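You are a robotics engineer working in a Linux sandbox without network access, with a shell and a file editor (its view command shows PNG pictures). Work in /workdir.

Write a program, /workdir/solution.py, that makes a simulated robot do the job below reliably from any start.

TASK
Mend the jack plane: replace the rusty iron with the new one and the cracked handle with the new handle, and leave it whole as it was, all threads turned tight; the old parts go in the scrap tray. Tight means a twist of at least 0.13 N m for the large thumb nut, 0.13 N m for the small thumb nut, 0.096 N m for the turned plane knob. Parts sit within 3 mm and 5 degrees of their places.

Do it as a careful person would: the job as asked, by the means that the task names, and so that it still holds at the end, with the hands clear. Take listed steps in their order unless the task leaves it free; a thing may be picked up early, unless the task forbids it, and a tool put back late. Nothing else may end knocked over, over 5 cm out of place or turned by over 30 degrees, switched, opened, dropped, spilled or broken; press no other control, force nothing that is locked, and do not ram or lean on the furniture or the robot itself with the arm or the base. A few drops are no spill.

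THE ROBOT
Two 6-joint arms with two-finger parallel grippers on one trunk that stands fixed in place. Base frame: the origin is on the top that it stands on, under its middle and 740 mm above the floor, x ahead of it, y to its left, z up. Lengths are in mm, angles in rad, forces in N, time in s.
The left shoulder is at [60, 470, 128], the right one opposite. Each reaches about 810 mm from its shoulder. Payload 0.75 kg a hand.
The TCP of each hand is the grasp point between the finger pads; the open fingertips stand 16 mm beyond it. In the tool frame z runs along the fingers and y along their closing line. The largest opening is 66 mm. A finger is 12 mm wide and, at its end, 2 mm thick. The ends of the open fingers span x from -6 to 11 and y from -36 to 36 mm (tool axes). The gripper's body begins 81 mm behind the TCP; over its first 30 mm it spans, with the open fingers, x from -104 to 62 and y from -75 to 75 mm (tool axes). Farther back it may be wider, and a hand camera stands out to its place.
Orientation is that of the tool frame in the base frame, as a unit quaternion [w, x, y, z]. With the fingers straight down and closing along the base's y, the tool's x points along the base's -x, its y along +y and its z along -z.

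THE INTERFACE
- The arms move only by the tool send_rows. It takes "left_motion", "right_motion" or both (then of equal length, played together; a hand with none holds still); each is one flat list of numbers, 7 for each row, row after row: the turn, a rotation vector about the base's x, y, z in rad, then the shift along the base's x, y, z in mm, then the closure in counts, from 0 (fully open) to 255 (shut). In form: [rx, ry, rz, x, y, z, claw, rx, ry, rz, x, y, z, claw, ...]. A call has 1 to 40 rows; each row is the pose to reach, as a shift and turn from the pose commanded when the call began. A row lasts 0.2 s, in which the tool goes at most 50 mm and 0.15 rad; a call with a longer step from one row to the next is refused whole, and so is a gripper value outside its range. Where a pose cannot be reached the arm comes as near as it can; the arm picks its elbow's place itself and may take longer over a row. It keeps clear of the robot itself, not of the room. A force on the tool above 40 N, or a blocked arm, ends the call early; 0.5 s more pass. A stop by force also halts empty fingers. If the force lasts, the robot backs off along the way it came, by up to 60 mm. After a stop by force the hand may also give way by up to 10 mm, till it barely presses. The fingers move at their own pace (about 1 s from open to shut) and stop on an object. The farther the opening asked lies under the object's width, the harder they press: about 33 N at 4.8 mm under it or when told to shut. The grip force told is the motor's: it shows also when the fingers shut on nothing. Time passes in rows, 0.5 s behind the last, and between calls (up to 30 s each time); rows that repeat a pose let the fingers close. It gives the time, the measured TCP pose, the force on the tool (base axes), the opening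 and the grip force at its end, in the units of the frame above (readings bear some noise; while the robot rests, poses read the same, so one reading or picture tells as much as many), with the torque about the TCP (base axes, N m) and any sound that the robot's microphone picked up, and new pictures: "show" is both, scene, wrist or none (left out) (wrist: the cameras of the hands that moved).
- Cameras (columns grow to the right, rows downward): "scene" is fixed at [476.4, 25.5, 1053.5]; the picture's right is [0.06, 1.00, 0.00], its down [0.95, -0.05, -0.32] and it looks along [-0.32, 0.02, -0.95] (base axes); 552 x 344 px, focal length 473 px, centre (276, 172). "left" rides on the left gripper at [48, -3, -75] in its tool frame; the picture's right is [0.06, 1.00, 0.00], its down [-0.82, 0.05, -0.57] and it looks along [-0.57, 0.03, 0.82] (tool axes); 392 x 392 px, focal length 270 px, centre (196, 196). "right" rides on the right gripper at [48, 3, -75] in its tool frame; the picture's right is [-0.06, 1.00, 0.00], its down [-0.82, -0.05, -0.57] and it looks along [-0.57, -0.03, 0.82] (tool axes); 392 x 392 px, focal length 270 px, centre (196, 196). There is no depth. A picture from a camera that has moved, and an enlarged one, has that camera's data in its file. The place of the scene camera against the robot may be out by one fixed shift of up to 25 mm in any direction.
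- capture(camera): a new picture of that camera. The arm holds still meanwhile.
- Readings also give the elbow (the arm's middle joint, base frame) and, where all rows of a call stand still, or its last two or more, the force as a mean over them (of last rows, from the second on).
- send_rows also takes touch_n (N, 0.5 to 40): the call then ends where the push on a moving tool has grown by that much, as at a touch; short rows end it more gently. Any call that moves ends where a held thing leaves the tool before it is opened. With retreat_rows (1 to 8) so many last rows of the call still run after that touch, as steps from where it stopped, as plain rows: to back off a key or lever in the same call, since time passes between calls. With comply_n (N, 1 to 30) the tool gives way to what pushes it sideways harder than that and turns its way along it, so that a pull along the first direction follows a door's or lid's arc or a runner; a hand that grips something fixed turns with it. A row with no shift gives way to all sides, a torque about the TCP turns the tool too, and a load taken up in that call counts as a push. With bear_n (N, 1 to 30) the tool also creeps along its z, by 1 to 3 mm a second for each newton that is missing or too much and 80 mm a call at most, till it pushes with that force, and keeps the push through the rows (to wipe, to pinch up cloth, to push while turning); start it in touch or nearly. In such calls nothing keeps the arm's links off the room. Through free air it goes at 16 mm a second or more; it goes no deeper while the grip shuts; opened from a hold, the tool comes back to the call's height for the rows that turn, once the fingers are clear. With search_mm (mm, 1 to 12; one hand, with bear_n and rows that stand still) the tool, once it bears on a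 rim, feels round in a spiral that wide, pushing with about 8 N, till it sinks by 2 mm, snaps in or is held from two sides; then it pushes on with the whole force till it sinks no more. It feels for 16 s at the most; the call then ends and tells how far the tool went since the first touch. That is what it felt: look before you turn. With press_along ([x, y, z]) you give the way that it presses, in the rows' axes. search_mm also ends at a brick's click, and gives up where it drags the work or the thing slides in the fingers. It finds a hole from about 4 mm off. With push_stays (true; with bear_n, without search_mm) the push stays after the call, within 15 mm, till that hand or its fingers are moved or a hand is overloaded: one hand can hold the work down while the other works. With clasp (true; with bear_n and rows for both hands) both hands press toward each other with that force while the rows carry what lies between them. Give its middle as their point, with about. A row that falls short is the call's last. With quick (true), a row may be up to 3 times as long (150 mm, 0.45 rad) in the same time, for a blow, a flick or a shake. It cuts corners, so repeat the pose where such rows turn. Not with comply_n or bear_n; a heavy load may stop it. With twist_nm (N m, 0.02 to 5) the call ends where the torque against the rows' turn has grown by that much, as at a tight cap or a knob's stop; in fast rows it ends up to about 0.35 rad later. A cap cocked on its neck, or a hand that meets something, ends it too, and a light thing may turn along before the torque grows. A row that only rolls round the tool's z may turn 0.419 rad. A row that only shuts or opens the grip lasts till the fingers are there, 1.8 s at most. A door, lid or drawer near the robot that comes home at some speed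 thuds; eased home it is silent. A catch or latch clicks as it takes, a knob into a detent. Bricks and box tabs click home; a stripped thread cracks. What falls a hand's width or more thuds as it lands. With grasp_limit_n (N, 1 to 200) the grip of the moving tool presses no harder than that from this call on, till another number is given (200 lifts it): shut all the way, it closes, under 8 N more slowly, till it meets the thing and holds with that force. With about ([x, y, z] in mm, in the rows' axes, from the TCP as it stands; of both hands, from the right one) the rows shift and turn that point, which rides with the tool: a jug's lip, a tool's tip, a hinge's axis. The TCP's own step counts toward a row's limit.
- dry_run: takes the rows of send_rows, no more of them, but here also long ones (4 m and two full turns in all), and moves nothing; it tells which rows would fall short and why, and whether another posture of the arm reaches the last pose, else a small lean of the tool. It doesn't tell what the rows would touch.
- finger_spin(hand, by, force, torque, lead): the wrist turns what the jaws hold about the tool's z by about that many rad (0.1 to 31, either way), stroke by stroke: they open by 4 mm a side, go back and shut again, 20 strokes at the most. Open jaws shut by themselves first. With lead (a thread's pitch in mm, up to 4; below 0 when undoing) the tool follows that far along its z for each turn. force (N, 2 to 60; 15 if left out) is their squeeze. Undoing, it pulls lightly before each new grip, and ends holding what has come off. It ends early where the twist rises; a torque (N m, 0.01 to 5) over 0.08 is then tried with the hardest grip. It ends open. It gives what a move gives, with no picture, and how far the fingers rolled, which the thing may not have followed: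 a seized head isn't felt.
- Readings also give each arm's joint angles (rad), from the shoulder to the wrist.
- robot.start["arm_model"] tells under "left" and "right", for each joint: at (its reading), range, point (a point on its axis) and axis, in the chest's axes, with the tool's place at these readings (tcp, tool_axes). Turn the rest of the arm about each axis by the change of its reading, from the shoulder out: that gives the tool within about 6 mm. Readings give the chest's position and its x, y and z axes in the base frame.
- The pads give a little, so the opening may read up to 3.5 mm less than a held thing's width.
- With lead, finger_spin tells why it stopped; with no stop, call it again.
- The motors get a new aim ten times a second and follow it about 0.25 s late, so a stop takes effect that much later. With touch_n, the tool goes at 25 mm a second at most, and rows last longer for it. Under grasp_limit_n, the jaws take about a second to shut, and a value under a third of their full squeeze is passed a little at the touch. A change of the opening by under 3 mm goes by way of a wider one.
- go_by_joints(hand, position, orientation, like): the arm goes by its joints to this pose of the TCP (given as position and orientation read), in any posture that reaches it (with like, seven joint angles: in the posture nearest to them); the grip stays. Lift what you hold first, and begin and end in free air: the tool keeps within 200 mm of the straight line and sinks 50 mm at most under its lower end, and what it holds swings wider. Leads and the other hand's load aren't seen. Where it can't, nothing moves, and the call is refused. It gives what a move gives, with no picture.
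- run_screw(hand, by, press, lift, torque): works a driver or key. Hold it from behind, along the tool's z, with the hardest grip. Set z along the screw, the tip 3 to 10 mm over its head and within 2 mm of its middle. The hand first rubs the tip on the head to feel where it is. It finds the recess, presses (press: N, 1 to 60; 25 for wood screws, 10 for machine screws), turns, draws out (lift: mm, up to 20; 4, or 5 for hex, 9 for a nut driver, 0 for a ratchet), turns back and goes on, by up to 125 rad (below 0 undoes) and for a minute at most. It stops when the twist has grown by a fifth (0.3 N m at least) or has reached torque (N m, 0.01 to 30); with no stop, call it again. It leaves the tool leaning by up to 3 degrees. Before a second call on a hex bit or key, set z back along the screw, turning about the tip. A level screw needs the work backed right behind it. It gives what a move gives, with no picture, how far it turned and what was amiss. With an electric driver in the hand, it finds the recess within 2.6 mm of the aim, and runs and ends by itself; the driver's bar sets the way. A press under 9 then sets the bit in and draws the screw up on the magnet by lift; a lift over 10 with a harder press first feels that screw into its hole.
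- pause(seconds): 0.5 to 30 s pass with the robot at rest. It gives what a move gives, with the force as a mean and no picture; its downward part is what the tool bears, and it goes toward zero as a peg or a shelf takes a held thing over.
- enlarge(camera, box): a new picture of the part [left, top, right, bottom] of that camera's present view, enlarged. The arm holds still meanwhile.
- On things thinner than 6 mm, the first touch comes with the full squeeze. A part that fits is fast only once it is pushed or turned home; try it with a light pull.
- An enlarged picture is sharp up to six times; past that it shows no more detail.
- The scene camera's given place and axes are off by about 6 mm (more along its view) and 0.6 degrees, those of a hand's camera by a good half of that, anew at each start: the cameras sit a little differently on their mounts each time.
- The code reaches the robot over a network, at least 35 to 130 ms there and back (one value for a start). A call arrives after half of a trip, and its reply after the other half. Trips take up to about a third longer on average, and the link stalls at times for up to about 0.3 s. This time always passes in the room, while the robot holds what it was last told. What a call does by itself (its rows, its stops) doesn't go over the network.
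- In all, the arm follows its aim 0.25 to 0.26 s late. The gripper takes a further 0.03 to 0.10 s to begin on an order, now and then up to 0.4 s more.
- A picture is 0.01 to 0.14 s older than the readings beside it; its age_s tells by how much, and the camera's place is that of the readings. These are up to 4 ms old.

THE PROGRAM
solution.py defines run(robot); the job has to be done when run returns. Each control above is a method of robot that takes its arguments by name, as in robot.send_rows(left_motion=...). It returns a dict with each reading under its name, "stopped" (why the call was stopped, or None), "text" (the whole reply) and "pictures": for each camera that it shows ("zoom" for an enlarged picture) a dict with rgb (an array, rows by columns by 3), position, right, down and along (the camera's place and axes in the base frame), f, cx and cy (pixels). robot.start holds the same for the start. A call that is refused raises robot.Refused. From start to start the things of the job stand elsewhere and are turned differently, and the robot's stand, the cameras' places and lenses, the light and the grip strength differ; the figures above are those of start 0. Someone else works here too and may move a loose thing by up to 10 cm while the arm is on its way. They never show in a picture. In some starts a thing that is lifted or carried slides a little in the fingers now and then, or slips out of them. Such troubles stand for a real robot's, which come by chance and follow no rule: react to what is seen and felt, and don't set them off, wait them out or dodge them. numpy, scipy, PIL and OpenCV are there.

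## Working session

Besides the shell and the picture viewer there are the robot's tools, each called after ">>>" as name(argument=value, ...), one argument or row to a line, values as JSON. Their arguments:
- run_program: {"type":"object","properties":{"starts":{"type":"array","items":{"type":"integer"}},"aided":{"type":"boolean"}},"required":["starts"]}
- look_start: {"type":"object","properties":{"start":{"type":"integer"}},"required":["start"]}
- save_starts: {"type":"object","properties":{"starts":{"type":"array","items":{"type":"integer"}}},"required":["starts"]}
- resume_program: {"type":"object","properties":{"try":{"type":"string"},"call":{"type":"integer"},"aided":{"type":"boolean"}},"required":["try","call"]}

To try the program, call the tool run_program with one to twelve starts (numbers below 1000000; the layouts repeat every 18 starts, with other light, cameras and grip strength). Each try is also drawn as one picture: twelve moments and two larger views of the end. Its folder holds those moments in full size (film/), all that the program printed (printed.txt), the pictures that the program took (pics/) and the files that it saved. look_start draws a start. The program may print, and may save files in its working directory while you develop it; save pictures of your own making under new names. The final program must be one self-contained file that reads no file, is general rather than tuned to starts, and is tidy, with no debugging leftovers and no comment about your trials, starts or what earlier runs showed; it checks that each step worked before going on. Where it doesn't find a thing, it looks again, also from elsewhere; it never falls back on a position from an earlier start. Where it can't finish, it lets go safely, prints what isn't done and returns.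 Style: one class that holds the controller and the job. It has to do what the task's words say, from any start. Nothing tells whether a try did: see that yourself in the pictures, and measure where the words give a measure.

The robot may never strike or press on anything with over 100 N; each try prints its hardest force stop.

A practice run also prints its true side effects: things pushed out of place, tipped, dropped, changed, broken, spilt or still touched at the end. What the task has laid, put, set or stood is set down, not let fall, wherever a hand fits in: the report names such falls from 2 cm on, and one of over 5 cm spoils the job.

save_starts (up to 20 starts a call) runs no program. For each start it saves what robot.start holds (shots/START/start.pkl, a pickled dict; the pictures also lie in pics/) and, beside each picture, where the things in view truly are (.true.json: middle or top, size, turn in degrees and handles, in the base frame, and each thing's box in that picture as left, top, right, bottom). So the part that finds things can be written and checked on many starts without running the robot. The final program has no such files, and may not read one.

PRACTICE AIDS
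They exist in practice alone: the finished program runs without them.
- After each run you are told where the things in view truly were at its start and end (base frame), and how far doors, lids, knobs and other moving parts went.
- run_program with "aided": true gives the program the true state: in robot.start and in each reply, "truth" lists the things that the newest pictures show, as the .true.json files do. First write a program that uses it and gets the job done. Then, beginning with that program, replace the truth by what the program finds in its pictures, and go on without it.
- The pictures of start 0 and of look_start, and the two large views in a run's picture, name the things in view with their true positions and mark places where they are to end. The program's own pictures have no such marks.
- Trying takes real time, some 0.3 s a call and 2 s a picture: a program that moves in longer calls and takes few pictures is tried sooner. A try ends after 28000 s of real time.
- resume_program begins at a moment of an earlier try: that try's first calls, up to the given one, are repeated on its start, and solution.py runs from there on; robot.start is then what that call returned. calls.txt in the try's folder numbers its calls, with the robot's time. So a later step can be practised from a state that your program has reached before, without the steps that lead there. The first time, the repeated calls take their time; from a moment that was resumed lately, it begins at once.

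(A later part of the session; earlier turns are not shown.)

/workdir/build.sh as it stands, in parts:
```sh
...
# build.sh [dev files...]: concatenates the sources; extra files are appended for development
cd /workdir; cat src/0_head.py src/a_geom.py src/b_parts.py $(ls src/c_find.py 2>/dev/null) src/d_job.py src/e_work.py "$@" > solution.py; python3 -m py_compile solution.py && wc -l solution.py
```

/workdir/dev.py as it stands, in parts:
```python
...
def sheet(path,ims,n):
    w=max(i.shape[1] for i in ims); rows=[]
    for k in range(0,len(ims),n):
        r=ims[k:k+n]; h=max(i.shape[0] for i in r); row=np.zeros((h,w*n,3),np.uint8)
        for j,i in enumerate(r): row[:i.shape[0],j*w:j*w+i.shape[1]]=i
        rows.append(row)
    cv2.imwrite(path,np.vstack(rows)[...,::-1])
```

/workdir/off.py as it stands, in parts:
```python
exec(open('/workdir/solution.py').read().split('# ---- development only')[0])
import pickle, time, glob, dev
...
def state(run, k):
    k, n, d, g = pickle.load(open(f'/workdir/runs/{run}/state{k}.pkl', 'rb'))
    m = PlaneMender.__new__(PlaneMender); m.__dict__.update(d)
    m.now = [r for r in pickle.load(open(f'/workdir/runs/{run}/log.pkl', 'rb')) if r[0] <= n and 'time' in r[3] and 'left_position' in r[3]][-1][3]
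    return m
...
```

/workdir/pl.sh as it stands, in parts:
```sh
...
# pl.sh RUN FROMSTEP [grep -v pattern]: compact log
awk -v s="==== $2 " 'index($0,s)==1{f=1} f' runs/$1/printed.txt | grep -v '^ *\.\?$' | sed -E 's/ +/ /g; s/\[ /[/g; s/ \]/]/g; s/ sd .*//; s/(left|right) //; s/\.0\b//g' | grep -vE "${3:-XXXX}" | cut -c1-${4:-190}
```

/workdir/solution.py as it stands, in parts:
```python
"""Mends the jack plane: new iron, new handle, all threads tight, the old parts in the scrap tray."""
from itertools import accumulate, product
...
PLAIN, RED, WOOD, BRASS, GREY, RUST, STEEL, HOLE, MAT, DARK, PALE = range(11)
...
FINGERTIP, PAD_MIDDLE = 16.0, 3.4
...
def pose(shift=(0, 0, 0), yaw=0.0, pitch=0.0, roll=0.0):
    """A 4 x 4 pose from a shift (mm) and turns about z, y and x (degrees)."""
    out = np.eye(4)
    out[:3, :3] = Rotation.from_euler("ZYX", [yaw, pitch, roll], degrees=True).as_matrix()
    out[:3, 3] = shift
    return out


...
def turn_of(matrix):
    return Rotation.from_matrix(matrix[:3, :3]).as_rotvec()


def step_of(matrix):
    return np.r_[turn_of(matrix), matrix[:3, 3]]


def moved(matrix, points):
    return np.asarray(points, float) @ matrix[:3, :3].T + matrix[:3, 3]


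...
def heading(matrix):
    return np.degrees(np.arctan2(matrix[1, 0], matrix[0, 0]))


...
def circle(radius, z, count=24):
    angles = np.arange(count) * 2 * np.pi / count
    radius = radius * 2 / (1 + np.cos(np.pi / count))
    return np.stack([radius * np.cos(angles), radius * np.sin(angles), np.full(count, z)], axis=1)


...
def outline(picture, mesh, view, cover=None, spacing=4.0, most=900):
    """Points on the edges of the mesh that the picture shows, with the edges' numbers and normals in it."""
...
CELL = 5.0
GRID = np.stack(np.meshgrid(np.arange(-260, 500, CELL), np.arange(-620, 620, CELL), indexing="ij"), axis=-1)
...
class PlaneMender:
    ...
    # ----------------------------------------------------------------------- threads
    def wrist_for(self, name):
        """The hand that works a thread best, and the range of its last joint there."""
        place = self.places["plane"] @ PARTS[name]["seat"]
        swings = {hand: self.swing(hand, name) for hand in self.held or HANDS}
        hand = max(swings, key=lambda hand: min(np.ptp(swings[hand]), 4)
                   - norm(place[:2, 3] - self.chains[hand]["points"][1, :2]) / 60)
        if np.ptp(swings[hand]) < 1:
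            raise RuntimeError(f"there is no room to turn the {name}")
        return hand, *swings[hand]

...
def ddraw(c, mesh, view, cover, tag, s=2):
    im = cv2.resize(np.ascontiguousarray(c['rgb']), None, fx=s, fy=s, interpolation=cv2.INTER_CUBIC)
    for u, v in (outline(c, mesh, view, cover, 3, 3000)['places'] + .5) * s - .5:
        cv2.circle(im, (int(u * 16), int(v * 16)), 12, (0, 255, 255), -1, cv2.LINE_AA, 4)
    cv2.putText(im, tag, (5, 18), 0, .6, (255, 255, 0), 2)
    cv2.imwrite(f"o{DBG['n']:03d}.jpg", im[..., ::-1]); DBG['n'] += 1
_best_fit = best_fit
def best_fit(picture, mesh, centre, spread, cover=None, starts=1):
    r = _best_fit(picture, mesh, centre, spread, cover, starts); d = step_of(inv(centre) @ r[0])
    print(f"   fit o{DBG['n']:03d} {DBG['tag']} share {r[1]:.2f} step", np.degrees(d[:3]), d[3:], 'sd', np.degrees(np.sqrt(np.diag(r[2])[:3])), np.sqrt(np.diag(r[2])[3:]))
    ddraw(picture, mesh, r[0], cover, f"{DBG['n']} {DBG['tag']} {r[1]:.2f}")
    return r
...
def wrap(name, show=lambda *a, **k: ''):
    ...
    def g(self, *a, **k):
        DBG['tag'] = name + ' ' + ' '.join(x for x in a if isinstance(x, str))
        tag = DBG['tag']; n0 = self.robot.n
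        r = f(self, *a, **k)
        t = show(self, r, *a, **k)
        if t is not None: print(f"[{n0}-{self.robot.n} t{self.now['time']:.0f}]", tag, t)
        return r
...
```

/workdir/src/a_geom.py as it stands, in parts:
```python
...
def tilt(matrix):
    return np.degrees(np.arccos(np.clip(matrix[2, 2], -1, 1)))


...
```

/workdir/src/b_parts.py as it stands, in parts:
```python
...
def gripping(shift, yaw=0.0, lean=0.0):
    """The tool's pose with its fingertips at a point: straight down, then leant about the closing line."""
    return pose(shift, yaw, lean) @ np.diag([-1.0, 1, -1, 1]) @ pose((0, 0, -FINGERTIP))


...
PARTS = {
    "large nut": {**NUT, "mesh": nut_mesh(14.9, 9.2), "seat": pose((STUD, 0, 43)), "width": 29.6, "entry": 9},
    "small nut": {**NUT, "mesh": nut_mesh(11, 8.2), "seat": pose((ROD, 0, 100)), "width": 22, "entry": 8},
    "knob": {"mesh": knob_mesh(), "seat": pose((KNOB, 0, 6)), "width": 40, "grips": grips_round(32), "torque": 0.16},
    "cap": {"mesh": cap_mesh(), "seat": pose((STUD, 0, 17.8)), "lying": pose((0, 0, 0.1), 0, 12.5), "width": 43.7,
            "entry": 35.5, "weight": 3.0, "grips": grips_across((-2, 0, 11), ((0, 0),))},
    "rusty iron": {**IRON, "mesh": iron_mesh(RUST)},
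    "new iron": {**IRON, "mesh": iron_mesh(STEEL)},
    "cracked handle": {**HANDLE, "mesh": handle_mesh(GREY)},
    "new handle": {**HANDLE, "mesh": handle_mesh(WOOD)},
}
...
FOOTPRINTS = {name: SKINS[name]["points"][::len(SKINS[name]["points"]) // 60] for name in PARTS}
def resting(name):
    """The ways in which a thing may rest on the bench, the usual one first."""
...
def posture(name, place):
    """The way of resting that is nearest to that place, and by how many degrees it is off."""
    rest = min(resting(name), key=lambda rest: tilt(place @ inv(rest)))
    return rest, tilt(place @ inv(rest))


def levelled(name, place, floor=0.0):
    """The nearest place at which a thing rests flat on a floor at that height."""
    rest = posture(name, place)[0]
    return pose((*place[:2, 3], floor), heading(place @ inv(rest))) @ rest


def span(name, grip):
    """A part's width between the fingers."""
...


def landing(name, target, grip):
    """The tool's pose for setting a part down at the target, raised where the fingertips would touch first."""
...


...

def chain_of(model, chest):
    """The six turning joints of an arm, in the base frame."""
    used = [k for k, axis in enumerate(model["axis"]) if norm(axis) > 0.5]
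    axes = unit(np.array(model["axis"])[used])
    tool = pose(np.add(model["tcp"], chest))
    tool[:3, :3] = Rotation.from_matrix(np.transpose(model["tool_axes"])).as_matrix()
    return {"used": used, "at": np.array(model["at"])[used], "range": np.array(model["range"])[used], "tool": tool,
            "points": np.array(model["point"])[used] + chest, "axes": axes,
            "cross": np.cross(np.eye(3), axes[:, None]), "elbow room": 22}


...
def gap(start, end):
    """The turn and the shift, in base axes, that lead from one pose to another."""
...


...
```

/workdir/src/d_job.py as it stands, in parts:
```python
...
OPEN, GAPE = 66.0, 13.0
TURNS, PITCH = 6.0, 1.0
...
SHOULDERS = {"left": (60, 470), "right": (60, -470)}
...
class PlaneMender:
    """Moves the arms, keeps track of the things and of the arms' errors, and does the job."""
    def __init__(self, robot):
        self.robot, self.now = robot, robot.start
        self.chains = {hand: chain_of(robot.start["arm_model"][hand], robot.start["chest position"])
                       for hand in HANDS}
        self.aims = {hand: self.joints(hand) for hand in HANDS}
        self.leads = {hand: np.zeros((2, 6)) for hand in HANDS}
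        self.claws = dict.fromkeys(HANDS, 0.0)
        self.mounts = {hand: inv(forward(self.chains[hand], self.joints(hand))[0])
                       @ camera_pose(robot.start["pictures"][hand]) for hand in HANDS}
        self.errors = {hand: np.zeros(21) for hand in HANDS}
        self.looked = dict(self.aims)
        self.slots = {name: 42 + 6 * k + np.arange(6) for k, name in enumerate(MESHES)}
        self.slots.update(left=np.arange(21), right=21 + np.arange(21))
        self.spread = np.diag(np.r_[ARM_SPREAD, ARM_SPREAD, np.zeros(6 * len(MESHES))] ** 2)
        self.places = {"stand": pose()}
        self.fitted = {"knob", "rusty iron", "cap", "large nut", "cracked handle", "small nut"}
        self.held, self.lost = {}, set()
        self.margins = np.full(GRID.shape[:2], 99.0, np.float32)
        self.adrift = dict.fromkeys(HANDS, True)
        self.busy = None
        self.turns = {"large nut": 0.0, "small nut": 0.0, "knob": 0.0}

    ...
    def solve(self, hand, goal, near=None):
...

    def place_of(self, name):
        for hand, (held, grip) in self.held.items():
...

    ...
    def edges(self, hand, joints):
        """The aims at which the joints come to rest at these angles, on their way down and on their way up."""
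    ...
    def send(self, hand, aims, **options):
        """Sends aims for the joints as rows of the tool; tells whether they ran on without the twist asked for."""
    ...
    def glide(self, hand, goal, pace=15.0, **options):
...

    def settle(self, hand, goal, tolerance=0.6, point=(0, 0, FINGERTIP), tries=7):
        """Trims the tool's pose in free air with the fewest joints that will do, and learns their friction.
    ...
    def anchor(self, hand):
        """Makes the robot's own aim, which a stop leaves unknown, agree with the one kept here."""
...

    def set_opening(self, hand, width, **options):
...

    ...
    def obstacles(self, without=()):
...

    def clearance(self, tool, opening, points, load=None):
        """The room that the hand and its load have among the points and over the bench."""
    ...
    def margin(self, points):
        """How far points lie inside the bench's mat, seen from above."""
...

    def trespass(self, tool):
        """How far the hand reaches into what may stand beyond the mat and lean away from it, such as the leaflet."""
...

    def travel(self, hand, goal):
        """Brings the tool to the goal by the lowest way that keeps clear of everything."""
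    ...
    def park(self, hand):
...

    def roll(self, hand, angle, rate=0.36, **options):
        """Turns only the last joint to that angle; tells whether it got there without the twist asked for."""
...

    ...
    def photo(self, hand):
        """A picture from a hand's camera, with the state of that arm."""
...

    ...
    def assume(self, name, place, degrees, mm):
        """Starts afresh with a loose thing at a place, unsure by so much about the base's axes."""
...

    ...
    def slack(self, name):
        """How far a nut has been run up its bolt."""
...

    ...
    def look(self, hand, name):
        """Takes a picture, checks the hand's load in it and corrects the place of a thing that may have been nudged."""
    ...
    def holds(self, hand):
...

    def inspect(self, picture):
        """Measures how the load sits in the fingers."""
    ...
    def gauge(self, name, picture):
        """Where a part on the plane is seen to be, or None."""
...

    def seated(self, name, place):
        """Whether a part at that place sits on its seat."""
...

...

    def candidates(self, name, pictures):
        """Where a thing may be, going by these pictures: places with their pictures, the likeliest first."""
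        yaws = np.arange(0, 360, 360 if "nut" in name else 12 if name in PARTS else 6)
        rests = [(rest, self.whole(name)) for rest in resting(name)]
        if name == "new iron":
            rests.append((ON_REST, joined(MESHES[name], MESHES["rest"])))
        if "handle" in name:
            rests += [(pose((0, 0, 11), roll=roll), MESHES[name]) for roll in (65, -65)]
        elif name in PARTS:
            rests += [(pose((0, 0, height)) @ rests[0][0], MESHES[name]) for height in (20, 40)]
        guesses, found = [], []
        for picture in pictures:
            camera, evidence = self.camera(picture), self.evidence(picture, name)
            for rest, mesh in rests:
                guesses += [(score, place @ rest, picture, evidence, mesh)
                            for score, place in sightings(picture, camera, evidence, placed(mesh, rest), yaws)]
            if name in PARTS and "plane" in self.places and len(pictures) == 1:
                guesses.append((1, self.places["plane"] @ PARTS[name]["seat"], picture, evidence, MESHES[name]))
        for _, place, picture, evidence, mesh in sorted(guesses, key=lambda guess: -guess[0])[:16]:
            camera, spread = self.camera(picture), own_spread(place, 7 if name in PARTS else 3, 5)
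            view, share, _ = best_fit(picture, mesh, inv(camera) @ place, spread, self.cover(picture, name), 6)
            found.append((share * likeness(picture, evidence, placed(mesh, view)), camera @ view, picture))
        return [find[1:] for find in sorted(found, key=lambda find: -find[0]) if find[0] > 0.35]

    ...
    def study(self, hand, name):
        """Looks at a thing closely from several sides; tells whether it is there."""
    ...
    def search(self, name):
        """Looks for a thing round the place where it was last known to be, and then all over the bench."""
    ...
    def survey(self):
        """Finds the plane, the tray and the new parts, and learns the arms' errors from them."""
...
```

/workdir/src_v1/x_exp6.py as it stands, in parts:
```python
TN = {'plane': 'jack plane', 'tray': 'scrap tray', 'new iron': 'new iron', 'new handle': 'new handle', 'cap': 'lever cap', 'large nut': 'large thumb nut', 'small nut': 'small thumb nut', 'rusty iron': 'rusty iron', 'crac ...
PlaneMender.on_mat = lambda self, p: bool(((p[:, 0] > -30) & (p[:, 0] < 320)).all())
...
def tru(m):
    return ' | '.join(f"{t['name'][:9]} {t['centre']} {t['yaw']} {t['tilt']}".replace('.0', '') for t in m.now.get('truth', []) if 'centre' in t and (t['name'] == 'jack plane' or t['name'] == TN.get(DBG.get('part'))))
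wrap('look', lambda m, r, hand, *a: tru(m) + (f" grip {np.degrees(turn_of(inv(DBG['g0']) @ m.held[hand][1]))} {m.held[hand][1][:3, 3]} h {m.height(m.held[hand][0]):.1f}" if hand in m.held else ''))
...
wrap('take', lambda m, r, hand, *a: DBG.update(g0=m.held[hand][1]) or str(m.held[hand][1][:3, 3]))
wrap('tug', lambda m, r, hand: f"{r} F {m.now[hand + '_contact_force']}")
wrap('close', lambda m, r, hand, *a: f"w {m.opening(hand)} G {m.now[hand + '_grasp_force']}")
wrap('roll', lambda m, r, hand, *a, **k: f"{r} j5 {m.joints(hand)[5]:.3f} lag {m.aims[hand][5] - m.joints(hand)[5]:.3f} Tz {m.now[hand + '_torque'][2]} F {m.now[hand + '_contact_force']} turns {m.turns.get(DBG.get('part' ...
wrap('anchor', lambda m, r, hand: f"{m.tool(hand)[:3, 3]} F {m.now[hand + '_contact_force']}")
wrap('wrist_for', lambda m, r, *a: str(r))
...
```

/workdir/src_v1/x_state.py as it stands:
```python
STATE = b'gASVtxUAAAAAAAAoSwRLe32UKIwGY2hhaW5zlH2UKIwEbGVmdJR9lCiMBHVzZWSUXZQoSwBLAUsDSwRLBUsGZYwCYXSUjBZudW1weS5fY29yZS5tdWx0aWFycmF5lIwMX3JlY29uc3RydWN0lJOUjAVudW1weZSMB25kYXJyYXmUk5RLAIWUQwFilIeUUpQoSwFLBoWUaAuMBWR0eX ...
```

```bash
cd /workdir && cat > src/e_work.py <<'EOF'

    # ----------------------------------------------------------------------- planning
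    def height(self, name):
        """How far a part is over its seat."""
        return (inv(self.places["plane"]) @ self.place_of(name))[2, 3] - PARTS[name]["seat"][2, 3]

    def on_bolt(self, name):
        return norm((inv(self.places["plane"]) @ self.place_of(name) - PARTS[name]["seat"])[:2, 3]) < 7

    def in_tray(self, name):
        points = moved(inv(self.places["tray"]) @ self.place_of(name), FOOTPRINTS[name])
        return name in self.places and (abs(points[:, :2]) < (86, 111)).all() and points[:, 2].min() < 14

    def lies_ready(self, name):
        """Whether a part rests the right way up on the mat, with room round it."""
        place = self.place_of(name)
        lying = place @ inv(PARTS[name]["lying"])
        return (name in self.places and tilt(lying) < 5 and abs(lying[2, 3]) < 5 and self.margin(place[None, :3, 3]) > 20
                and self.rooms(name, [place], 1)[0] > 8)

    def strain(self, hand, tool, opening, points, lift):
        """What speaks against working with the tool at this pose and so far over it; infinite where it cannot."""
        joints = self.solve(hand, tool)
        if joints is None or self.solve(hand, pose((0, 0, lift)) @ tool, joints) is None:
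            return np.inf
        back = tool @ pose((0, 0, -70))
        room = min(self.clearance(way, opening, points)
                   for way in (tool, (tool + back) / 2, back, pose((0, 0, lift)) @ tool))
        if room < 0.5 or self.solve(hand, back, joints) is None:
            return np.inf
        reach = norm(tool[:2, 3] - 200 * tool[:2, 2] - SHOULDERS[hand])
        return (2 / room + max(reach - 400, 220 - reach, 0) / 150 + 3 * max(abs(joints[5]) - 2.7, 0)
                + max(self.trespass(tool), self.trespass(back)) / 12 + 0.3 * (hand != self.busy))

    def plan(self, name, targets, worst=np.inf):
        """The hand, grip and target that serve best to move a part, or None; early targets are preferred."""
        points, lift = self.obstacles([name]), PARTS[name]["entry"] + 25 if self.on_bolt(name) else 60
        takes = [(0, hand, inv(grip)) for hand, (held, grip) in self.held.items() if held == name] or [
            (cost + self.strain(hand, self.place_of(name) @ grip, span(name, grip) + GAPE, points, lift), hand, grip)
            for hand in HANDS for grip, cost in PARTS[name]["grips"] if cost < worst]
        takes = sorted((take for take in takes if take[0] < np.inf), key=lambda take: take[0])[:12]
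        best = (np.inf, None)
        for rank, (target, lift) in enumerate(targets):
            for cost, hand, grip in takes:
                if cost + 0.03 * rank + 0.2 < best[0] and (target @ grip)[2, 2] < -0.4:
                    tool = target @ grip if lift > 70 else landing(name, target, grip)
                    cost += 0.03 * rank + self.strain(hand, tool, span(name, grip) + GAPE, points, lift)
                    best = min(best, (cost, (hand, grip, target)), key=lambda choice: choice[0])
        return best[1]

    def rooms(self, name, targets, floor):
        """The room, seen from above, that a part would have at each of the targets."""
        points = self.obstacles([name])
        taken = cKDTree(points[points[:, 2] > floor][:, :2])
        return taken.query([moved(target, FOOTPRINTS[name])[:, :2] for target in targets])[0].min(axis=1)

    def spots(self, name, near, rest):
        """Places on the bare bench with room round them for a part that rests in that way, the nearest first."""
        cells = GRID[::4, ::5][(norm(GRID[::4, ::5] - near, axis=2) < 280) & (self.margins[::4, ::5] > 45)]
        targets = [pose((*cell, 0), yaw) @ rest for cell in cells for yaw in range(0, 360, 45)]
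        targets = [target for target in targets if self.margin(moved(target, FOOTPRINTS[name])).min() > 30]
        if not targets:
            return []
        rooms = self.rooms(name, targets, 1)
        order = np.argsort([norm(target[:2, 3] - near) for target in targets] + 4 * np.maximum(45 - rooms, 0))
        order = order[rooms[order] > 14]
        return [(targets[k], 60) for k in np.r_[order[:24], order[24:600:7]]]

    def tray_spots(self, name):
        """Places on the tray's floor for a part; an iron goes to one side, to leave room."""
        tray, rest = self.places["tray"], posture(name, self.place_of(name))[0]
        layout = np.array(list(product((-40, -15, 0, 15, 40), (-60, -45, 0, 45, 60), (0, 90, 180, 270))))
        targets = [tray @ pose((x, y, 4), yaw) @ rest for x, y, yaw in layout]
        rooms = self.rooms(name, targets, tray[2, 3] + 5.5)
        order = np.argsort(-np.minimum(rooms, 22) - 9 * ("iron" in name) * (layout[:, 1] != 0), kind="stable")
        return [(targets[k], 60) for k in order[rooms[order] > 12]]

    def swing(self, hand, name):
        """The widest range of the last joint in which the hand can work a nut or the knob."""
        place, points = self.places["plane"] @ PARTS[name]["seat"], self.obstacles([name])
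        tool, best, first = place @ PARTS[name]["grips"][0][0], (0.0, 0.0), None
        joints = self.solve(hand, tool)
        joints = self.solve(hand, tool @ pose(yaw=180)) if joints is None else joints
        if joints is None or self.solve(hand, pose((0, 0, 45)) @ self.tool(hand, joints), joints) is None:
            return best
        for angle in np.linspace(-2.9, 2.9, 30):
            tool = self.tool(hand, np.r_[joints[:5], angle])
            clear = self.clearance(tool, PARTS[name]["width"] + GAPE, points[points[:, 2] > place[2, 3]]) > 2
            first = (angle if first is None else first) if clear and self.trespass(tool) < 15 else None
            if first is not None and angle - first > best[1] - best[0]:
                best = first, angle
        return best

    # ----------------------------------------------------------------------- handling
    def approach(self, hand, name, grip):
        """Brings the open fingers round a part, looking all the way; grip is the tool's pose on the part."""
        thing, opening = "plane" if name in self.fitted else name, span(name, grip) + GAPE
        self.set_opening(hand, opening, grasp_limit_n=200)
        if thing in self.turns:
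            sides = [self.place_of(name) @ grip @ pose((0, 0, -50), yaw) for yaw in (150, -150, 100, -100)]
            points = self.obstacles()
            for tool in [tool for tool in sides if self.strain(hand, tool, opening, points, 0) < 2][:1]:
                self.travel(hand, tool)
                self.look(hand, thing)
        self.travel(hand, self.place_of(name) @ grip @ pose((0, 0, -70)))
        self.look(hand, thing)
        self.glide(hand, self.place_of(name) @ grip @ pose((0, 0, -35)))
        self.settle(hand, self.place_of(name) @ grip @ pose((0, 0, -35)), 2)
        self.look(hand, thing)
        self.glide(hand, self.place_of(name) @ grip, 10)
        self.look(hand, thing)
        self.settle(hand, self.place_of(name) @ grip)

    def close(self, hand, name, width, force=200):
        self.set_opening(hand, 0, grasp_limit_n=force)
        if abs(self.opening(hand) - width + 1.5) > 3:
            raise RuntimeError(f"the fingers missed the {name}")

    def take(self, hand, name, place):
        """Notes that the hand holds the part, which is at that place."""
        self.held[hand] = name, inv(self.tool(hand)) @ place
        self.fitted.discard(name)
        self.places.pop(name, None)

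    def lose(self, hand):
        """Notes that the load has to be looked for under the hand."""
        name = self.held[hand][0]
        place = self.place_of(name) if self.on_bolt(name) else levelled(name, self.place_of(name))
        del self.held[hand]
        self.assume(name, place, 8, 15)
        self.lost.add(name)

    def rise(self, hand, height):
        self.glide(hand, pose((0, 0, height)) @ self.tool(hand), 10)

    def lift(self, hand):
        """Lifts the load clear, by stages so that one that sticks is felt before the plane rises."""
        name, tool = self.held[hand][0], self.tool(hand)
        way = max(PARTS[name]["entry"] + 15 - self.height(name), 12) if self.on_bolt(name) else 40
        for height in np.linspace(12, way, 1 + int(way / 14)):
            self.glide(hand, pose((0, 0, height)) @ tool, 6)
            if self.tool(hand)[2, 3] - tool[2, 3] < height - 7:
                self.glide(hand, tool, 6)
                self.lose(hand)
                raise RuntimeError(f"the {name} sticks")

    def pick(self, hand, name, grip):
        if hand not in self.held:
            self.approach(hand, name, grip)
            self.close(hand, name, span(name, grip))
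            self.take(hand, name, self.place_of(name))
            self.lift(hand)
            self.inspect(self.photo(hand))

    def let_go(self, hand):
        """Opens the fingers and draws them back."""
        self.set_opening(hand, span(*self.held.pop(hand)) + GAPE)
        self.glide(hand, self.tool(hand) @ pose((0, 0, -45)), 12)

    def put(self, hand, target, support=None):
        """Sets the load down on the bench, or on a support whose place is checked first."""
        name = self.held[hand][0]
        self.travel(hand, pose((0, 0, 45)) @ landing(name, target, inv(self.held[hand][1])))
        if support:
            on_support = inv(self.places[support]) @ target
            self.look(hand, support)
            target = self.places[support] @ on_support
        else:
            self.inspect(self.photo(hand))
        tool = landing(name, target, inv(self.held[hand][1]))
        self.glide(hand, pose((0, 0, 6)) @ tool, 10)
        self.settle(hand, pose((0, 0, 6)) @ tool, 1.5)
        self.glide(hand, pose((0, 0, -2)) @ tool, 4)
        shift = (self.place_of(name) - target)[:2, 3]
        self.assume(name, pose((*shift, 0)) @ target, (0.2, 0.2, 3), (2, 2, 0.3))
        self.let_go(hand)
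        self.look(hand, name)

    def move(self, name, targets, support=None):
        """Takes a part to one of the targets; tells whether there was a way to."""
        choice = self.plan(name, targets)
        if choice is not None:
            hand, grip, target = choice
            self.pick(hand, name, grip)
            self.put(hand, target, support)
        return choice is not None

    def lay_out(self, name, near):
        """Sets a part on the mat near a point, the right way up; if need be, by way of another way of resting."""
        for _ in range(3):
            rests = resting(name)
            if self.move(name, self.spots(name, near, rests[0])):
                return
            if not any(self.move(name, self.spots(name, near, rest)) for rest in rests[1:3]):
                break
        raise RuntimeError(f"there is no way to set the {name} down")

    def fetch(self, name, seats):
        """Takes a part in a grip that serves for one of these poses on its seat; gives the hand."""
        targets = [(seat, max(PARTS[name]["entry"] + 35, 71)) for seat in seats]
        choice = self.plan(name, targets, 3)
        if choice is None:
            self.lay_out(name, (self.place_of(name) + seats[0])[:2, 3] / 2)
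            choice = self.plan(name, targets, 3)
        if choice is None:
            raise RuntimeError(f"there is no way to bring the {name} to its seat")
        self.pick(choice[0], name, choice[1])
        return choice[0]

    def over_seat(self, hand, name, height, aside=(0, 0), yaw=0.0):
        """The tool's pose that holds the load so high over its seat; a nut keeps the turn that it has."""
        seat, grip = self.places["plane"] @ pose((*aside, height)) @ PARTS[name]["seat"], self.held[hand][1]
        if name not in self.turns:
            return seat @ pose(yaw=yaw) @ inv(grip)
        return seat @ gripping((0, 0, -FINGERTIP), heading(inv(seat) @ self.tool(hand)) + 180) @ pose(-grip[:3, 3])

    def thread(self, hand, name, depth):
        """Feeds the load's hole so far over the end of its bolt."""
        entry = PARTS[name]["entry"]
        for attempt in range(8):
            aside = min(attempt // 2, 2) * 0.5 * np.array([np.cos(2.4 * attempt), np.sin(2.4 * attempt)])
            self.glide(hand, self.over_seat(hand, name, entry + 5), 8)
            self.look(hand, "plane")
            self.settle(hand, self.over_seat(hand, name, entry + 3, aside), 0.45, self.held[hand][1][:3, 3], 10)
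            self.glide(hand, self.over_seat(hand, name, entry - depth - 2, aside), 3)
            self.look(hand, "plane")
            if self.height(name) < entry - depth / 2:
                return
        raise RuntimeError(f"the {name} does not go over its bolt")

    def verify(self, hand, name):
        """Checks that a part sits on its seat, from several sides if one look leaves doubt."""
        place = self.gauge(name, self.look(hand, "plane"))
        if place is None or not self.seated(name, place):
            self.assume(name, self.place_of(name) if place is None else place, 3, 3)
            if not self.study(hand, name):
                self.lost.add(name)
            if name not in self.fitted or self.slack(name) > 2.5:
                raise RuntimeError(f"the {name} does not sit right")

    # ----------------------------------------------------------------------- threads
    def wrist_for(self, name):
        """The hand that works a thread best, and the range of its last joint there."""
        place = self.places["plane"] @ PARTS[name]["seat"]
        swings = {hand: self.swing(hand, name) for hand in self.held or HANDS}
        hand = max(swings, key=lambda hand: min(np.ptp(swings[hand]), 4) - norm(place[:2, 3] - SHOULDERS[hand]) / 60
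                   - 99 * (np.ptp(swings[hand]) < 0.75))
        if np.ptp(swings[hand]) < 0.75:
            raise RuntimeError(f"there is no room to turn the {name}")
        return hand, *swings[hand]

    def round_grip(self, hand, name, angle, height=0.0):
        """The tool's pose on a seated nut or knob, so high over the usual grip, with the last joint at that angle."""
        seat, grip = self.places["plane"] @ PARTS[name]["seat"], pose((0, 0, height)) @ PARTS[name]["grips"][0][0]
        for yaw in (0, 180):
            joints = self.solve(hand, seat @ grip @ pose(yaw=yaw))
            if joints is not None:
                return grip @ pose(yaw=yaw + np.degrees(joints[5] - angle))
        raise RuntimeError(f"the {hand} arm cannot reach the {name}")

    def regrip(self, hand, name, angle, force=200):
        """Opens, turns the wrist back to that angle, centres the fingers anew and shuts them."""
        self.set_opening(hand, PARTS[name]["width"] + GAPE)
        if self.adrift[hand]:
            self.anchor(hand)
        self.roll(hand, angle)
        self.look(hand, "plane")
        self.settle(hand, self.place_of(name) @ self.round_grip(hand, name, self.joints(hand)[5], self.slack(name)), 0.7)
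        self.close(hand, name, PARTS[name]["width"], force)

    def tug(self, hand):
        """Pulls lightly upward; tells whether the fingers came along."""
        tool, aim = self.tool(hand), self.aims[hand]
        self.glide(hand, pose((0, 0, 7)) @ tool, 8, relax=False)
        if self.tool(hand)[2, 3] - tool[2, 3] > 4:
            return True
        self.send(hand, [aim] * 2)
        return False

    def unscrew(self, name):
        """Runs a nut off its bolt and lifts it."""
        hand, low, high = self.wrist_for(name)
        self.approach(hand, name, self.round_grip(hand, name, low, self.slack(name)))
        self.close(hand, name, PARTS[name]["width"])
        self.turns[name] = self.slack(name) / PITCH
        while self.turns[name] < 2 * TURNS:
            self.roll(hand, high)
            self.turns[name] += (high - low) / (2 * np.pi)
            grip = inv(self.tool(hand)) @ pose((0, 0, self.slack(name))) @ self.place_of(name)
            if self.turns[name] > TURNS - 0.5 and self.tug(hand):
                self.take(hand, name, self.tool(hand) @ grip)
                self.rise(hand, 20)
                self.look(hand, "plane")
                return
            self.regrip(hand, name, low)
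        raise RuntimeError(f"the {name} does not come off")

    def start_nut(self, name):
        """Sets a nut on its bolt and turns it till the thread has it; gives the hand and the range of its wrist."""
        entry, seat = PARTS[name]["entry"], PARTS[name]["seat"]
        self.fetch(name, [self.places["plane"] @ seat @ pose(yaw=yaw) for yaw in range(0, 360, 45)])
        hand, low, high = self.wrist_for(name)
        self.travel(hand, self.places["plane"] @ seat @ self.round_grip(hand, name, low, entry + 25))
        for angle in ((low + high) / 2, high):
            self.look(hand, "plane")
            self.roll(hand, angle)
        self.look(hand, "plane")
        for _ in range(4):
            self.thread(hand, name, entry - TURNS * PITCH)
            self.glide(hand, self.over_seat(hand, name, TURNS * PITCH - 4), 4, relax=False)
            self.roll(hand, low, 0.3)
            self.send(hand, [self.edges(hand, self.joints(hand)).mean(axis=0)] * 2)
            if not self.tug(hand):
                del self.held[hand]
                self.fitted.add(name)
                self.turns[name] = TURNS - (high - low) / (2 * np.pi)
                return hand, low, high
            self.rise(hand, 6)
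            self.roll(hand, high)
        raise RuntimeError(f"the thread does not take the {name}")

    def tighten(self, hand, name, low, high):
        """Turns a nut or the knob slowly with the full grip; tells whether the twist that it needs was reached."""
        for torque in PARTS[name]["torque"] * np.array([1, 0.85, 0.72]):
            self.regrip(hand, name, min(high, (low + high) / 2 + 0.3))
            start = self.joints(hand)[5]
            if not self.roll(hand, self.aims[hand][5] - 0.55, 0.015, twist_nm=torque):
                self.turns[name] = 0.0
                self.set_opening(hand, PARTS[name]["width"] + GAPE)
                self.anchor(hand)
                self.rise(hand, 35)
                return True
            self.turns[name] -= (start - self.joints(hand)[5]) / (2 * np.pi)
        return False

    # ----------------------------------------------------------------------- the steps
    def stand_up(self, name):
        if tilt(self.place_of(name)) > 10 or self.held:
            self.lay_out(name, self.place_of(name)[:2, 3])

    def set_aside(self, name):
        if name in self.fitted and name in self.turns:
            self.unscrew(name)
        if not self.lies_ready(name):
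            self.lay_out(name, self.place_of(name)[:2, 3])

    def scrap(self, name):
        if not self.move(name, self.tray_spots(name), "tray") and not self.in_tray(name):
            self.lay_out(name, (self.places["tray"] + self.place_of(name))[:2, 3] / 2)
            self.move(name, self.tray_spots(name), "tray")
        if not self.in_tray(name):
            raise RuntimeError(f"the {name} is not in the tray")

    def fit(self, name):
        """Puts an iron, the cap or a handle over its bolt and down on its seat."""
        if name in self.fitted:
            return
        entry, hand = PARTS[name]["entry"], self.fetch(name, [self.places["plane"] @ PARTS[name]["seat"]])
        self.travel(hand, self.over_seat(hand, name, entry + 20))
        self.look(hand, "plane")
        self.thread(hand, name, 7)
        for height in (*np.arange(entry - 25, 20, -25), 14, 6):
            self.glide(hand, self.over_seat(hand, name, height), 6)
            self.look(hand, "plane")
            self.settle(hand, self.over_seat(hand, name, height), 0.7, self.held[hand][1][:3, 3], 3)
        for yaw in (0, 2, 0, -2, 0, 4, 0, -4, 0):
            self.glide(hand, self.over_seat(hand, name, -2, yaw=yaw), 3)
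            self.look(hand, "plane")
            if yaw == 0 and self.height(name) < 2:
                break
        else:
            raise RuntimeError(f"the {name} does not go down on its seat")
        self.fitted.add(name)
        self.let_go(hand)
        self.verify(hand, name)

    def screw_on(self, name):
        """Runs a nut or the knob home and turns it tight."""
        if name in self.fitted and abs(self.turns[name]) > 2.5:
            self.unscrew(name)
        if name in self.fitted:
            hand, low, high = self.wrist_for(name)
            self.approach(hand, name, self.round_grip(hand, name, high, self.slack(name)))
        else:
            hand, low, high = self.start_nut(name)
        home = self.turns[name] == 0
        while not (home and self.tighten(hand, name, low, high)):
            if self.turns[name] < -3:
                raise RuntimeError(f"the {name} does not run home")
            self.regrip(hand, name, high, 16)
            home = not self.roll(hand, low, 0.3 if self.turns[name] > 1.5 else 0.15, twist_nm=0.09)
            self.turns[name] -= (high - self.joints(hand)[5]) / (2 * np.pi)
        if name != "knob":
            self.verify(hand, name)

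    # ----------------------------------------------------------------------- the whole
    def back_off(self):
        """Gets the working hand clear after a mishap."""
        hand = self.busy
        if hand in self.held and not self.holds(hand):
            self.lose(hand)
        if hand not in self.held and self.claws[hand] == 255:
            self.set_opening(hand, self.opening(hand) + GAPE)
        if self.adrift[hand]:
            self.anchor(hand)
        if self.clearance(self.tool(hand), self.opening(hand), self.obstacles(), self.held.get(hand)) < 25:
            if hand in self.held:
                self.lift(hand)
            else:
                self.glide(hand, self.tool(hand) @ pose((0, 0, -55)), 12)

    def recover(self, name):
        """Finds again what has been lost; if nothing has, starts afresh with the part that was being worked on."""
        if self.busy:
            self.back_off()
        if name and not self.lost:
            if self.held:
                self.lay_out(name, self.place_of(name)[:2, 3])
            self.lost = {"plane", name} - self.fitted
        for thing in sorted(self.lost, key=lambda thing: thing in PARTS):
            self.search(thing)

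    def attempt(self, step, name):
        """Does a step, and after a mishap recovers and tries again; tells whether it got done."""
        for tries in range(7):
            try:
                if tries:
                    self.recover(name)
                step(name) if name else step()
                return True
            except (RuntimeError, self.robot.Refused) as mishap:
                print(f"Mishap: {mishap}.")
        return False

    def withdraw(self):
        """Sets down what a hand still holds, and takes the hands away from the work."""
        for name, _ in list(self.held.values()):
            self.lay_out(name, self.place_of(name)[:2, 3])
        if self.busy:
            self.park(self.busy)

    def mend(self):
        steps = [(self.survey, None), (self.stand_up, "new handle"),
                 (self.set_aside, "large nut"), (self.set_aside, "cap"), (self.scrap, "rusty iron"),
                 (self.fit, "new iron"), (self.fit, "cap"), (self.screw_on, "large nut"),
                 (self.set_aside, "small nut"), (self.scrap, "cracked handle"),
                 (self.fit, "new handle"), (self.screw_on, "small nut"), (self.screw_on, "knob")]
        while steps and self.attempt(*steps[0]):
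            del steps[0]
        self.lost.clear()
        self.attempt(self.withdraw, None)
        undone = ", ".join(f"{step.__name__.replace('_', ' ')} {name or 'the bench'}" for step, name in steps)
        print(f"Not done: {undone}." if undone else "The plane is mended.")


def run(robot):
    PlaneMender(robot).mend()
EOF
python3 - <<'EOF'
import re
for f in ('src/b_parts.py','src/d_job.py','src/e_work.py'):
    s=open(f).read()
    s=s.replace('chain_of','arm_of').replace('self.chains','self.arms')
    if 'b_parts' in f: s=re.sub(r'\bchain\b','arm',s)
    open(f,'w').write(s)
EOF
cat > src/x_dbg.py <<'EOF'


# ---- development only
import pickle, time, traceback, builtins, base64
np.set_printoptions(suppress=True, linewidth=200, precision=2)
DBG = {"n": 0, "log": [], "m": None, "tag": "", "quiet": 0, "k": 0, "out": open('log.txt', 'w')}
def dprint(*a): builtins.print(*a, file=DBG['out'], flush=True)
def print(*a):
    m = DBG['m']; dprint('!!!!', *a); builtins.print(f"[{m.robot.n}]", *a)
    if 'Mishap' in str(a[0]): dprint(''.join(traceback.format_exc().split('\n')[1::1][k] + '\n' for k, l in enumerate(traceback.format_exc().split('\n')[1:]) if 'File' in l and ', in g' not in l).replace('File', '').replace('solution.py', ''))
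def ddraw(c, mesh, view, cover, tag, s=2):
    im = cv2.resize(np.ascontiguousarray(c['rgb']), None, fx=s, fy=s, interpolation=cv2.INTER_CUBIC)
    for u, v in (outline(c, mesh, view, cover, 3, 3000)['places'] + .5) * s - .5:
        cv2.circle(im, (int(u * 16), int(v * 16)), 12, (0, 255, 255), -1, cv2.LINE_AA, 4)
    cv2.putText(im, tag, (5, 18), 0, .6, (255, 255, 0), 2)
    cv2.imwrite(f"o{DBG['n']:03d}.jpg", im[..., ::-1]); DBG['n'] += 1
_best_fit = best_fit
def best_fit(picture, mesh, centre, spread, cover=None, starts=1):
    r = _best_fit(picture, mesh, centre, spread, cover, starts); d = step_of(inv(centre) @ r[0])
    if 'candidates' not in DBG['tag']:
        dprint(f"   fit o{DBG['n']:03d} {DBG['tag']} share {r[1]:.2f} step", np.degrees(d[:3]).round(1), d[3:].round(1))
        ddraw(picture, mesh, r[0], cover, f"{DBG['n']} {DBG['tag']} {r[1]:.2f}")
    return r
class Spy:
    def __init__(s, robot): s.r = robot; s.start = robot.start; s.Refused = robot.Refused; s.n = 0
    def __getattr__(s, k):
        f = getattr(s.r, k)
        def g(**kw):
            r = f(**kw); s.n += 1
            DBG['log'].append((s.n, k, {a: b for a, b in kw.items()}, {a: b for a, b in r.items() if a not in ('pictures',)}))
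            odd = [l for l in r['text'].split('\n') if not l.startswith(('left_', 'right_', 'chest', 'time', 'left joints', 'right joints', 'truth', 'picture'))]
            if r.get('stopped') or any('heard' in l or 'leant' in l or 'press' in l for l in odd): dprint(f'  [{s.n}]', k, {a: b for a, b in kw.items() if 'motion' not in a}, 'STOP', ' / '.join(odd)[:300])
            return r
        return g
def wrap(name, show=lambda *a, **k: ''):
    f = getattr(PlaneMender, name)
    def g(self, *a, **k):
        DBG['tag'] = name + ' ' + ' '.join(x for x in a if isinstance(x, str))
        tag = DBG['tag']; n0 = self.robot.n
        r = f(self, *a, **k)
        t = show(self, r, *a, **k)
        if t is not None: dprint(f"[{n0}-{self.robot.n} t{self.now['time']:.0f}]", tag, t)
        return r
    g.__name__ = name
    setattr(PlaneMender, name, g)
def _miss(self, r, hand, goal, *a, **k):
    g = gap(self.tool(hand), goal)
    return f"at {goal[:3, 3].round(0)} miss {np.degrees(g[:3]).round(1)} {g[3:].round(1)} F {self.now[hand + '_contact_force']} w {self.opening(hand)}"
def _pl(P): return f"{P[:3, 3].round(1)} y{heading(P):.1f} t{tilt(P):.1f}"
TN = {'plane': 'jack plane', 'tray': 'scrap tray', 'new iron': 'new iron', 'new handle': 'new handle', 'cap': 'lever cap', 'large nut': 'large thumb nut', 'small nut': 'small thumb nut', 'rusty iron': 'rusty iron', 'cracked handle': 'cracked handle', 'knob': 'turned plane knob'}
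def tru(m, *names):
    return ' | '.join(f"{t['name'][:9]} {t['centre']} {t['yaw']} {t['tilt']}".replace('.0', '') for t in m.now.get('truth', []) if 'centre' in t and t['name'] in [TN.get(n) for n in names])
for _n in ('settle', 'glide', 'travel'): wrap(_n, _miss)
for _n in ('confirm', 'inspect'): wrap(_n, lambda *a, **k: None)
wrap('candidates', lambda m, r, name, *a: ' ; '.join(_pl(c[0]) for c in r[:3]) + ' TRUE ' + tru(m, name))
wrap('study', lambda m, r, hand, name: f"{r} {_pl(m.place_of(name))} fitted {name in m.fitted} TRUE {tru(m, name)}")
wrap('gauge', lambda m, r, name, *a: 'None' if r is None else _pl(inv(m.places['plane'] @ PARTS[name]['seat']) @ r))
wrap('plan', lambda m, r, *a: 'None' if r is None else f"{r[0]} tool tilt {180 - tilt(m.place_of(a[0]) @ r[1]):.0f} -> {_pl(r[2])}")
wrap('chart', lambda m, r, *a: cv2.imwrite('chart.png', np.uint8(np.clip(128 + m.margins, 0, 255) * (abs(m.margins) > 6))) and str([m.arms[h]['elbow room'] for h in HANDS]))
wrap('look', lambda m, r, hand, name: tru(m, name, DBG.get('part')) + (f" grip {np.degrees(turn_of(inv(DBG['g0']) @ m.held[hand][1])).round(1)} {m.held[hand][1][:3, 3].round(1)} h {m.height(m.held[hand][0]):.1f}" if hand in m.held else ''))
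wrap('take', lambda m, r, hand, *a: DBG.update(g0=m.held[hand][1]) or str(m.held[hand][1][:3, 3]))
wrap('tug', lambda m, r, hand: f"{r} F {m.now[hand + '_contact_force']}")
wrap('close', lambda m, r, hand, *a: f"w {m.opening(hand)} G {m.now[hand + '_grasp_force']}")
wrap('roll', lambda m, r, hand, *a, **k: f"{r} j5 {m.joints(hand)[5]:.3f} lag {m.aims[hand][5] - m.joints(hand)[5]:.3f} Tz {m.now[hand + '_torque'][2]} F {m.now[hand + '_contact_force']} turns {m.turns.get(DBG.get('part'), 0):.2f}")
wrap('anchor', lambda m, r, hand: f"{m.tool(hand)[:3, 3]} F {m.now[hand + '_contact_force']}")
wrap('wrist_for', lambda m, r, *a: f"{r[0]} {r[1]:.1f} {r[2]:.1f}")
def save(m, name):
    pickle.dump((DBG['k'], m.robot.n, {a: b for a, b in m.__dict__.items() if a not in ('robot', 'now')}, DBG.get('g0')), open(name, 'wb'))
_attempt, _recover = PlaneMender.attempt, PlaneMender.recover
def attempt(m, step, name):
    k = DBG['k']
    if k < DBG.get('first', 0) or (k >= globals().get('LAST', 99) and step.__name__ != 'withdraw'): DBG['k'] += 1; return True
    save(m, f'state{k}.pkl'); DBG['part'] = name
    dprint(f'==== {k} {step.__name__} {name} call {m.robot.n} t {m.now["time"]} real {time.strftime("%X")}')
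    if DBG.pop('recover', 0): m.recover(name)
    r = _attempt(m, step, name); DBG['k'] += 1
    return r
def recover(m, name):
    save(m, f"state{DBG['k']}r{m.robot.n}.pkl"); dprint('---- recover', name, m.lost); _recover(m, name)
PlaneMender.attempt, PlaneMender.recover = attempt, recover
def run(robot):
    if "STATE" in globals():
        m = PlaneMender.__new__(PlaneMender); m.robot = Spy(robot); m.now = robot.start
        DBG['first'], m.robot.n, d, DBG['g0'] = pickle.loads(base64.b64decode(STATE)); m.__dict__.update(d); DBG['recover'] = globals().get('RECOVER', 0)
    else: m = PlaneMender(Spy(robot))
    DBG['m'] = m
    try: exp(m) if 'exp' in globals() else m.mend()
    except Exception: builtins.print(traceback.format_exc()[-1500:]); dprint(traceback.format_exc()); save(m, 'crash.pkl')
    pickle.dump(DBG['log'], open('log.pkl', 'wb'))
EOF
cat > mkresume.py <<'EOF'
import sys,pickle,base64
b=open(f'runs/{sys.argv[1]}/state{sys.argv[2]}.pkl','rb').read()
open('src/x_state.py','w').write(f'STATE = {base64.b64encode(b)!r}\n'+(f'LAST = {sys.argv[3]}\n' if len(sys.argv)>3 else '')+('RECOVER = 1\n' if 'r' in sys.argv[2] else ''))
print('call',pickle.loads(b)[1])
EOF
sed -i 's/printed.txt/log.txt/' pl.sh; ./build.sh src/x_dbg.py
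cat > t_f.py <<'EOF'
from off import *
import sys
from multiprocessing import Pool
TN={'plane':'jack plane','tray':'scrap tray','new iron':'new iron','new handle':'new handle'}
MID={'plane':(0,0,54),'tray':(0,0,14),'new iron':(0,0,0),'new handle':(0,0,47)}
def load(s):
    d,views,tr=pickle.load(open(f'runs/023_start{s}/survey.pkl','rb')); tr={t['name']:t for t in tr}
    m=PlaneMender.__new__(PlaneMender); m.__dict__.update(d); m.fitted={"knob", "rusty iron", "cap", "large nut", "cracked handle", "small nut"}
    m.arms=m.chains; m.lost=set(); m.margins=np.full(GRID.shape[:2],99,np.float32)
    pics=[]
    for k,(h,m.now,pic) in enumerate(views): pics.append(dict(pic,hand=h,joints=m.joints(h),opening=m.opening(h),k=k))
    return m,pics,tr
def desc(n,P,t):
    c=moved(P,MID[n])-t['centre']; dy=(heading(P)-t['yaw']+180)%360-180
    if n=='tray': dy=(dy+90)%180-90
    return '%s(%d,%d,%d y%d t%d)'%(n[-6:],*c,dy,tilt(P)-t['tilt'])
def one(s):
    m,pics,tr=load(s); t0=time.time()
    m.prepare=lambda h:0; m.overview=lambda:pics; m.study=lambda *a:True; m.search=lambda n:print(s,'SEARCH',n)
    m.survey()
    pickle.dump({a:b for a,b in m.__dict__.items() if not callable(b)},open(f'/tmp/m{s}.pkl','wb'))
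    im=np.dstack([np.uint8(np.clip(128+m.margins,0,255)*(abs(m.margins)>6))]*3)
    for p in m.obstacles(): 
        r,c=((p[:2]-GRID[0,0])/CELL).round().astype(int)
        if 0<=r<im.shape[0] and 0<=c<im.shape[1]: im[r,c]=(255,120,0)
    return f"{s} {time.time()-t0:.0f}s "+' '.join(desc(n,m.places[n],tr[TN[n]]) for n in TN if n in m.places)+' pale '+' '.join('%.2f'%p['tones'][PALE][196:].mean() for p in pics[::5]),im
if __name__=='__main__':
    R=Pool(2).map(one,[int(a) for a in sys.argv[1:]] or (54,55,56,57,58,59,60,61,62,64,65,69))
    for o,_ in R: print(o)
    dev.sheet('/tmp/m1.png',[r[1] for r in R],4)
EOF
time python3 t_f.py
```

```text
1730 solution.py
54 36s plane(4,3,0 y0 t0) tray(4,-3,0 y0 t0) w iron(4,2,0 y0 t1) handle(2,3,0 y0 t0) pale 0.04 0.72
55 34s plane(-1,3,0 y-1 t0) tray(-4,1,0 y0 t0) w iron(-334,-19,29 y-29 t3) handle(-1,2,1 y0 t0) pale 0.00 0.67
56 38s plane(2,4,0 y0 t0) tray(4,4,0 y0 t0) w iron(0,4,2 y0 t2) handle(0,2,-2 y0 t0) pale 0.01 0.65
57 34s plane(7,1,0 y0 t0) tray(5,-2,0 y0 t0) w iron(5,3,0 y0 t1) handle(7,1,4 y0 t0) pale 0.03 0.59
58 39s plane(5,0,0 y0 t0) tray(7,0,0 y0 t0) w iron(2,0,-5 y-1 t6) handle(5,0,0 y0 t0) pale 0.04 0.66
59 43s plane(2,3,0 y0 t0) tray(3,1,0 y0 t0) w iron(1,4,3 y0 t0) handle(5,6,2 y0 t0) pale 0.03 0.73
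60 38s plane(3,-1,0 y0 t0) tray(4,-1,0 y0 t0) w iron(1,1,3 y0 t2) handle(0,1,-1 y0 t0) pale 0.00 0.70
61 42s plane(-2,0,0 y0 t0) tray(-4,3,0 y0 t0) w iron(-2,0,0 y0 t0) handle(-2,0,0 y0 t0) pale 0.59 0.03
62 53s plane(5,-1,0 y0 t0) tray(0,-11,0 y0 t0) w iron(4,-1,1 y0 t0) handle(3,-2,3 y0 t0) pale 0.01 0.68
64 49s plane(3,6,0 y0 t0) tray(8,3,0 y0 t0) w iron(-1,7,0 y0 t0) handle(-1,4,-2 y0 t0) pale 0.03 0.69
65 52s plane(4,0,0 y0 t0) tray(4,-4,0 y0 t0) w iron(5,-3,-1 y-2 t6) handle(8,1,4 y0 t0) pale 0.02 0.63
69 49s plane(0,3,0 y0 t0) tray(0,3,0 y0 t0) w iron(-3,4,-1 y0 t1) handle(-2,2,-2 y0 t0) pale 0.02 0.72
real	4m14.617s
user	8m21.994s
sys	0m2.161s
```

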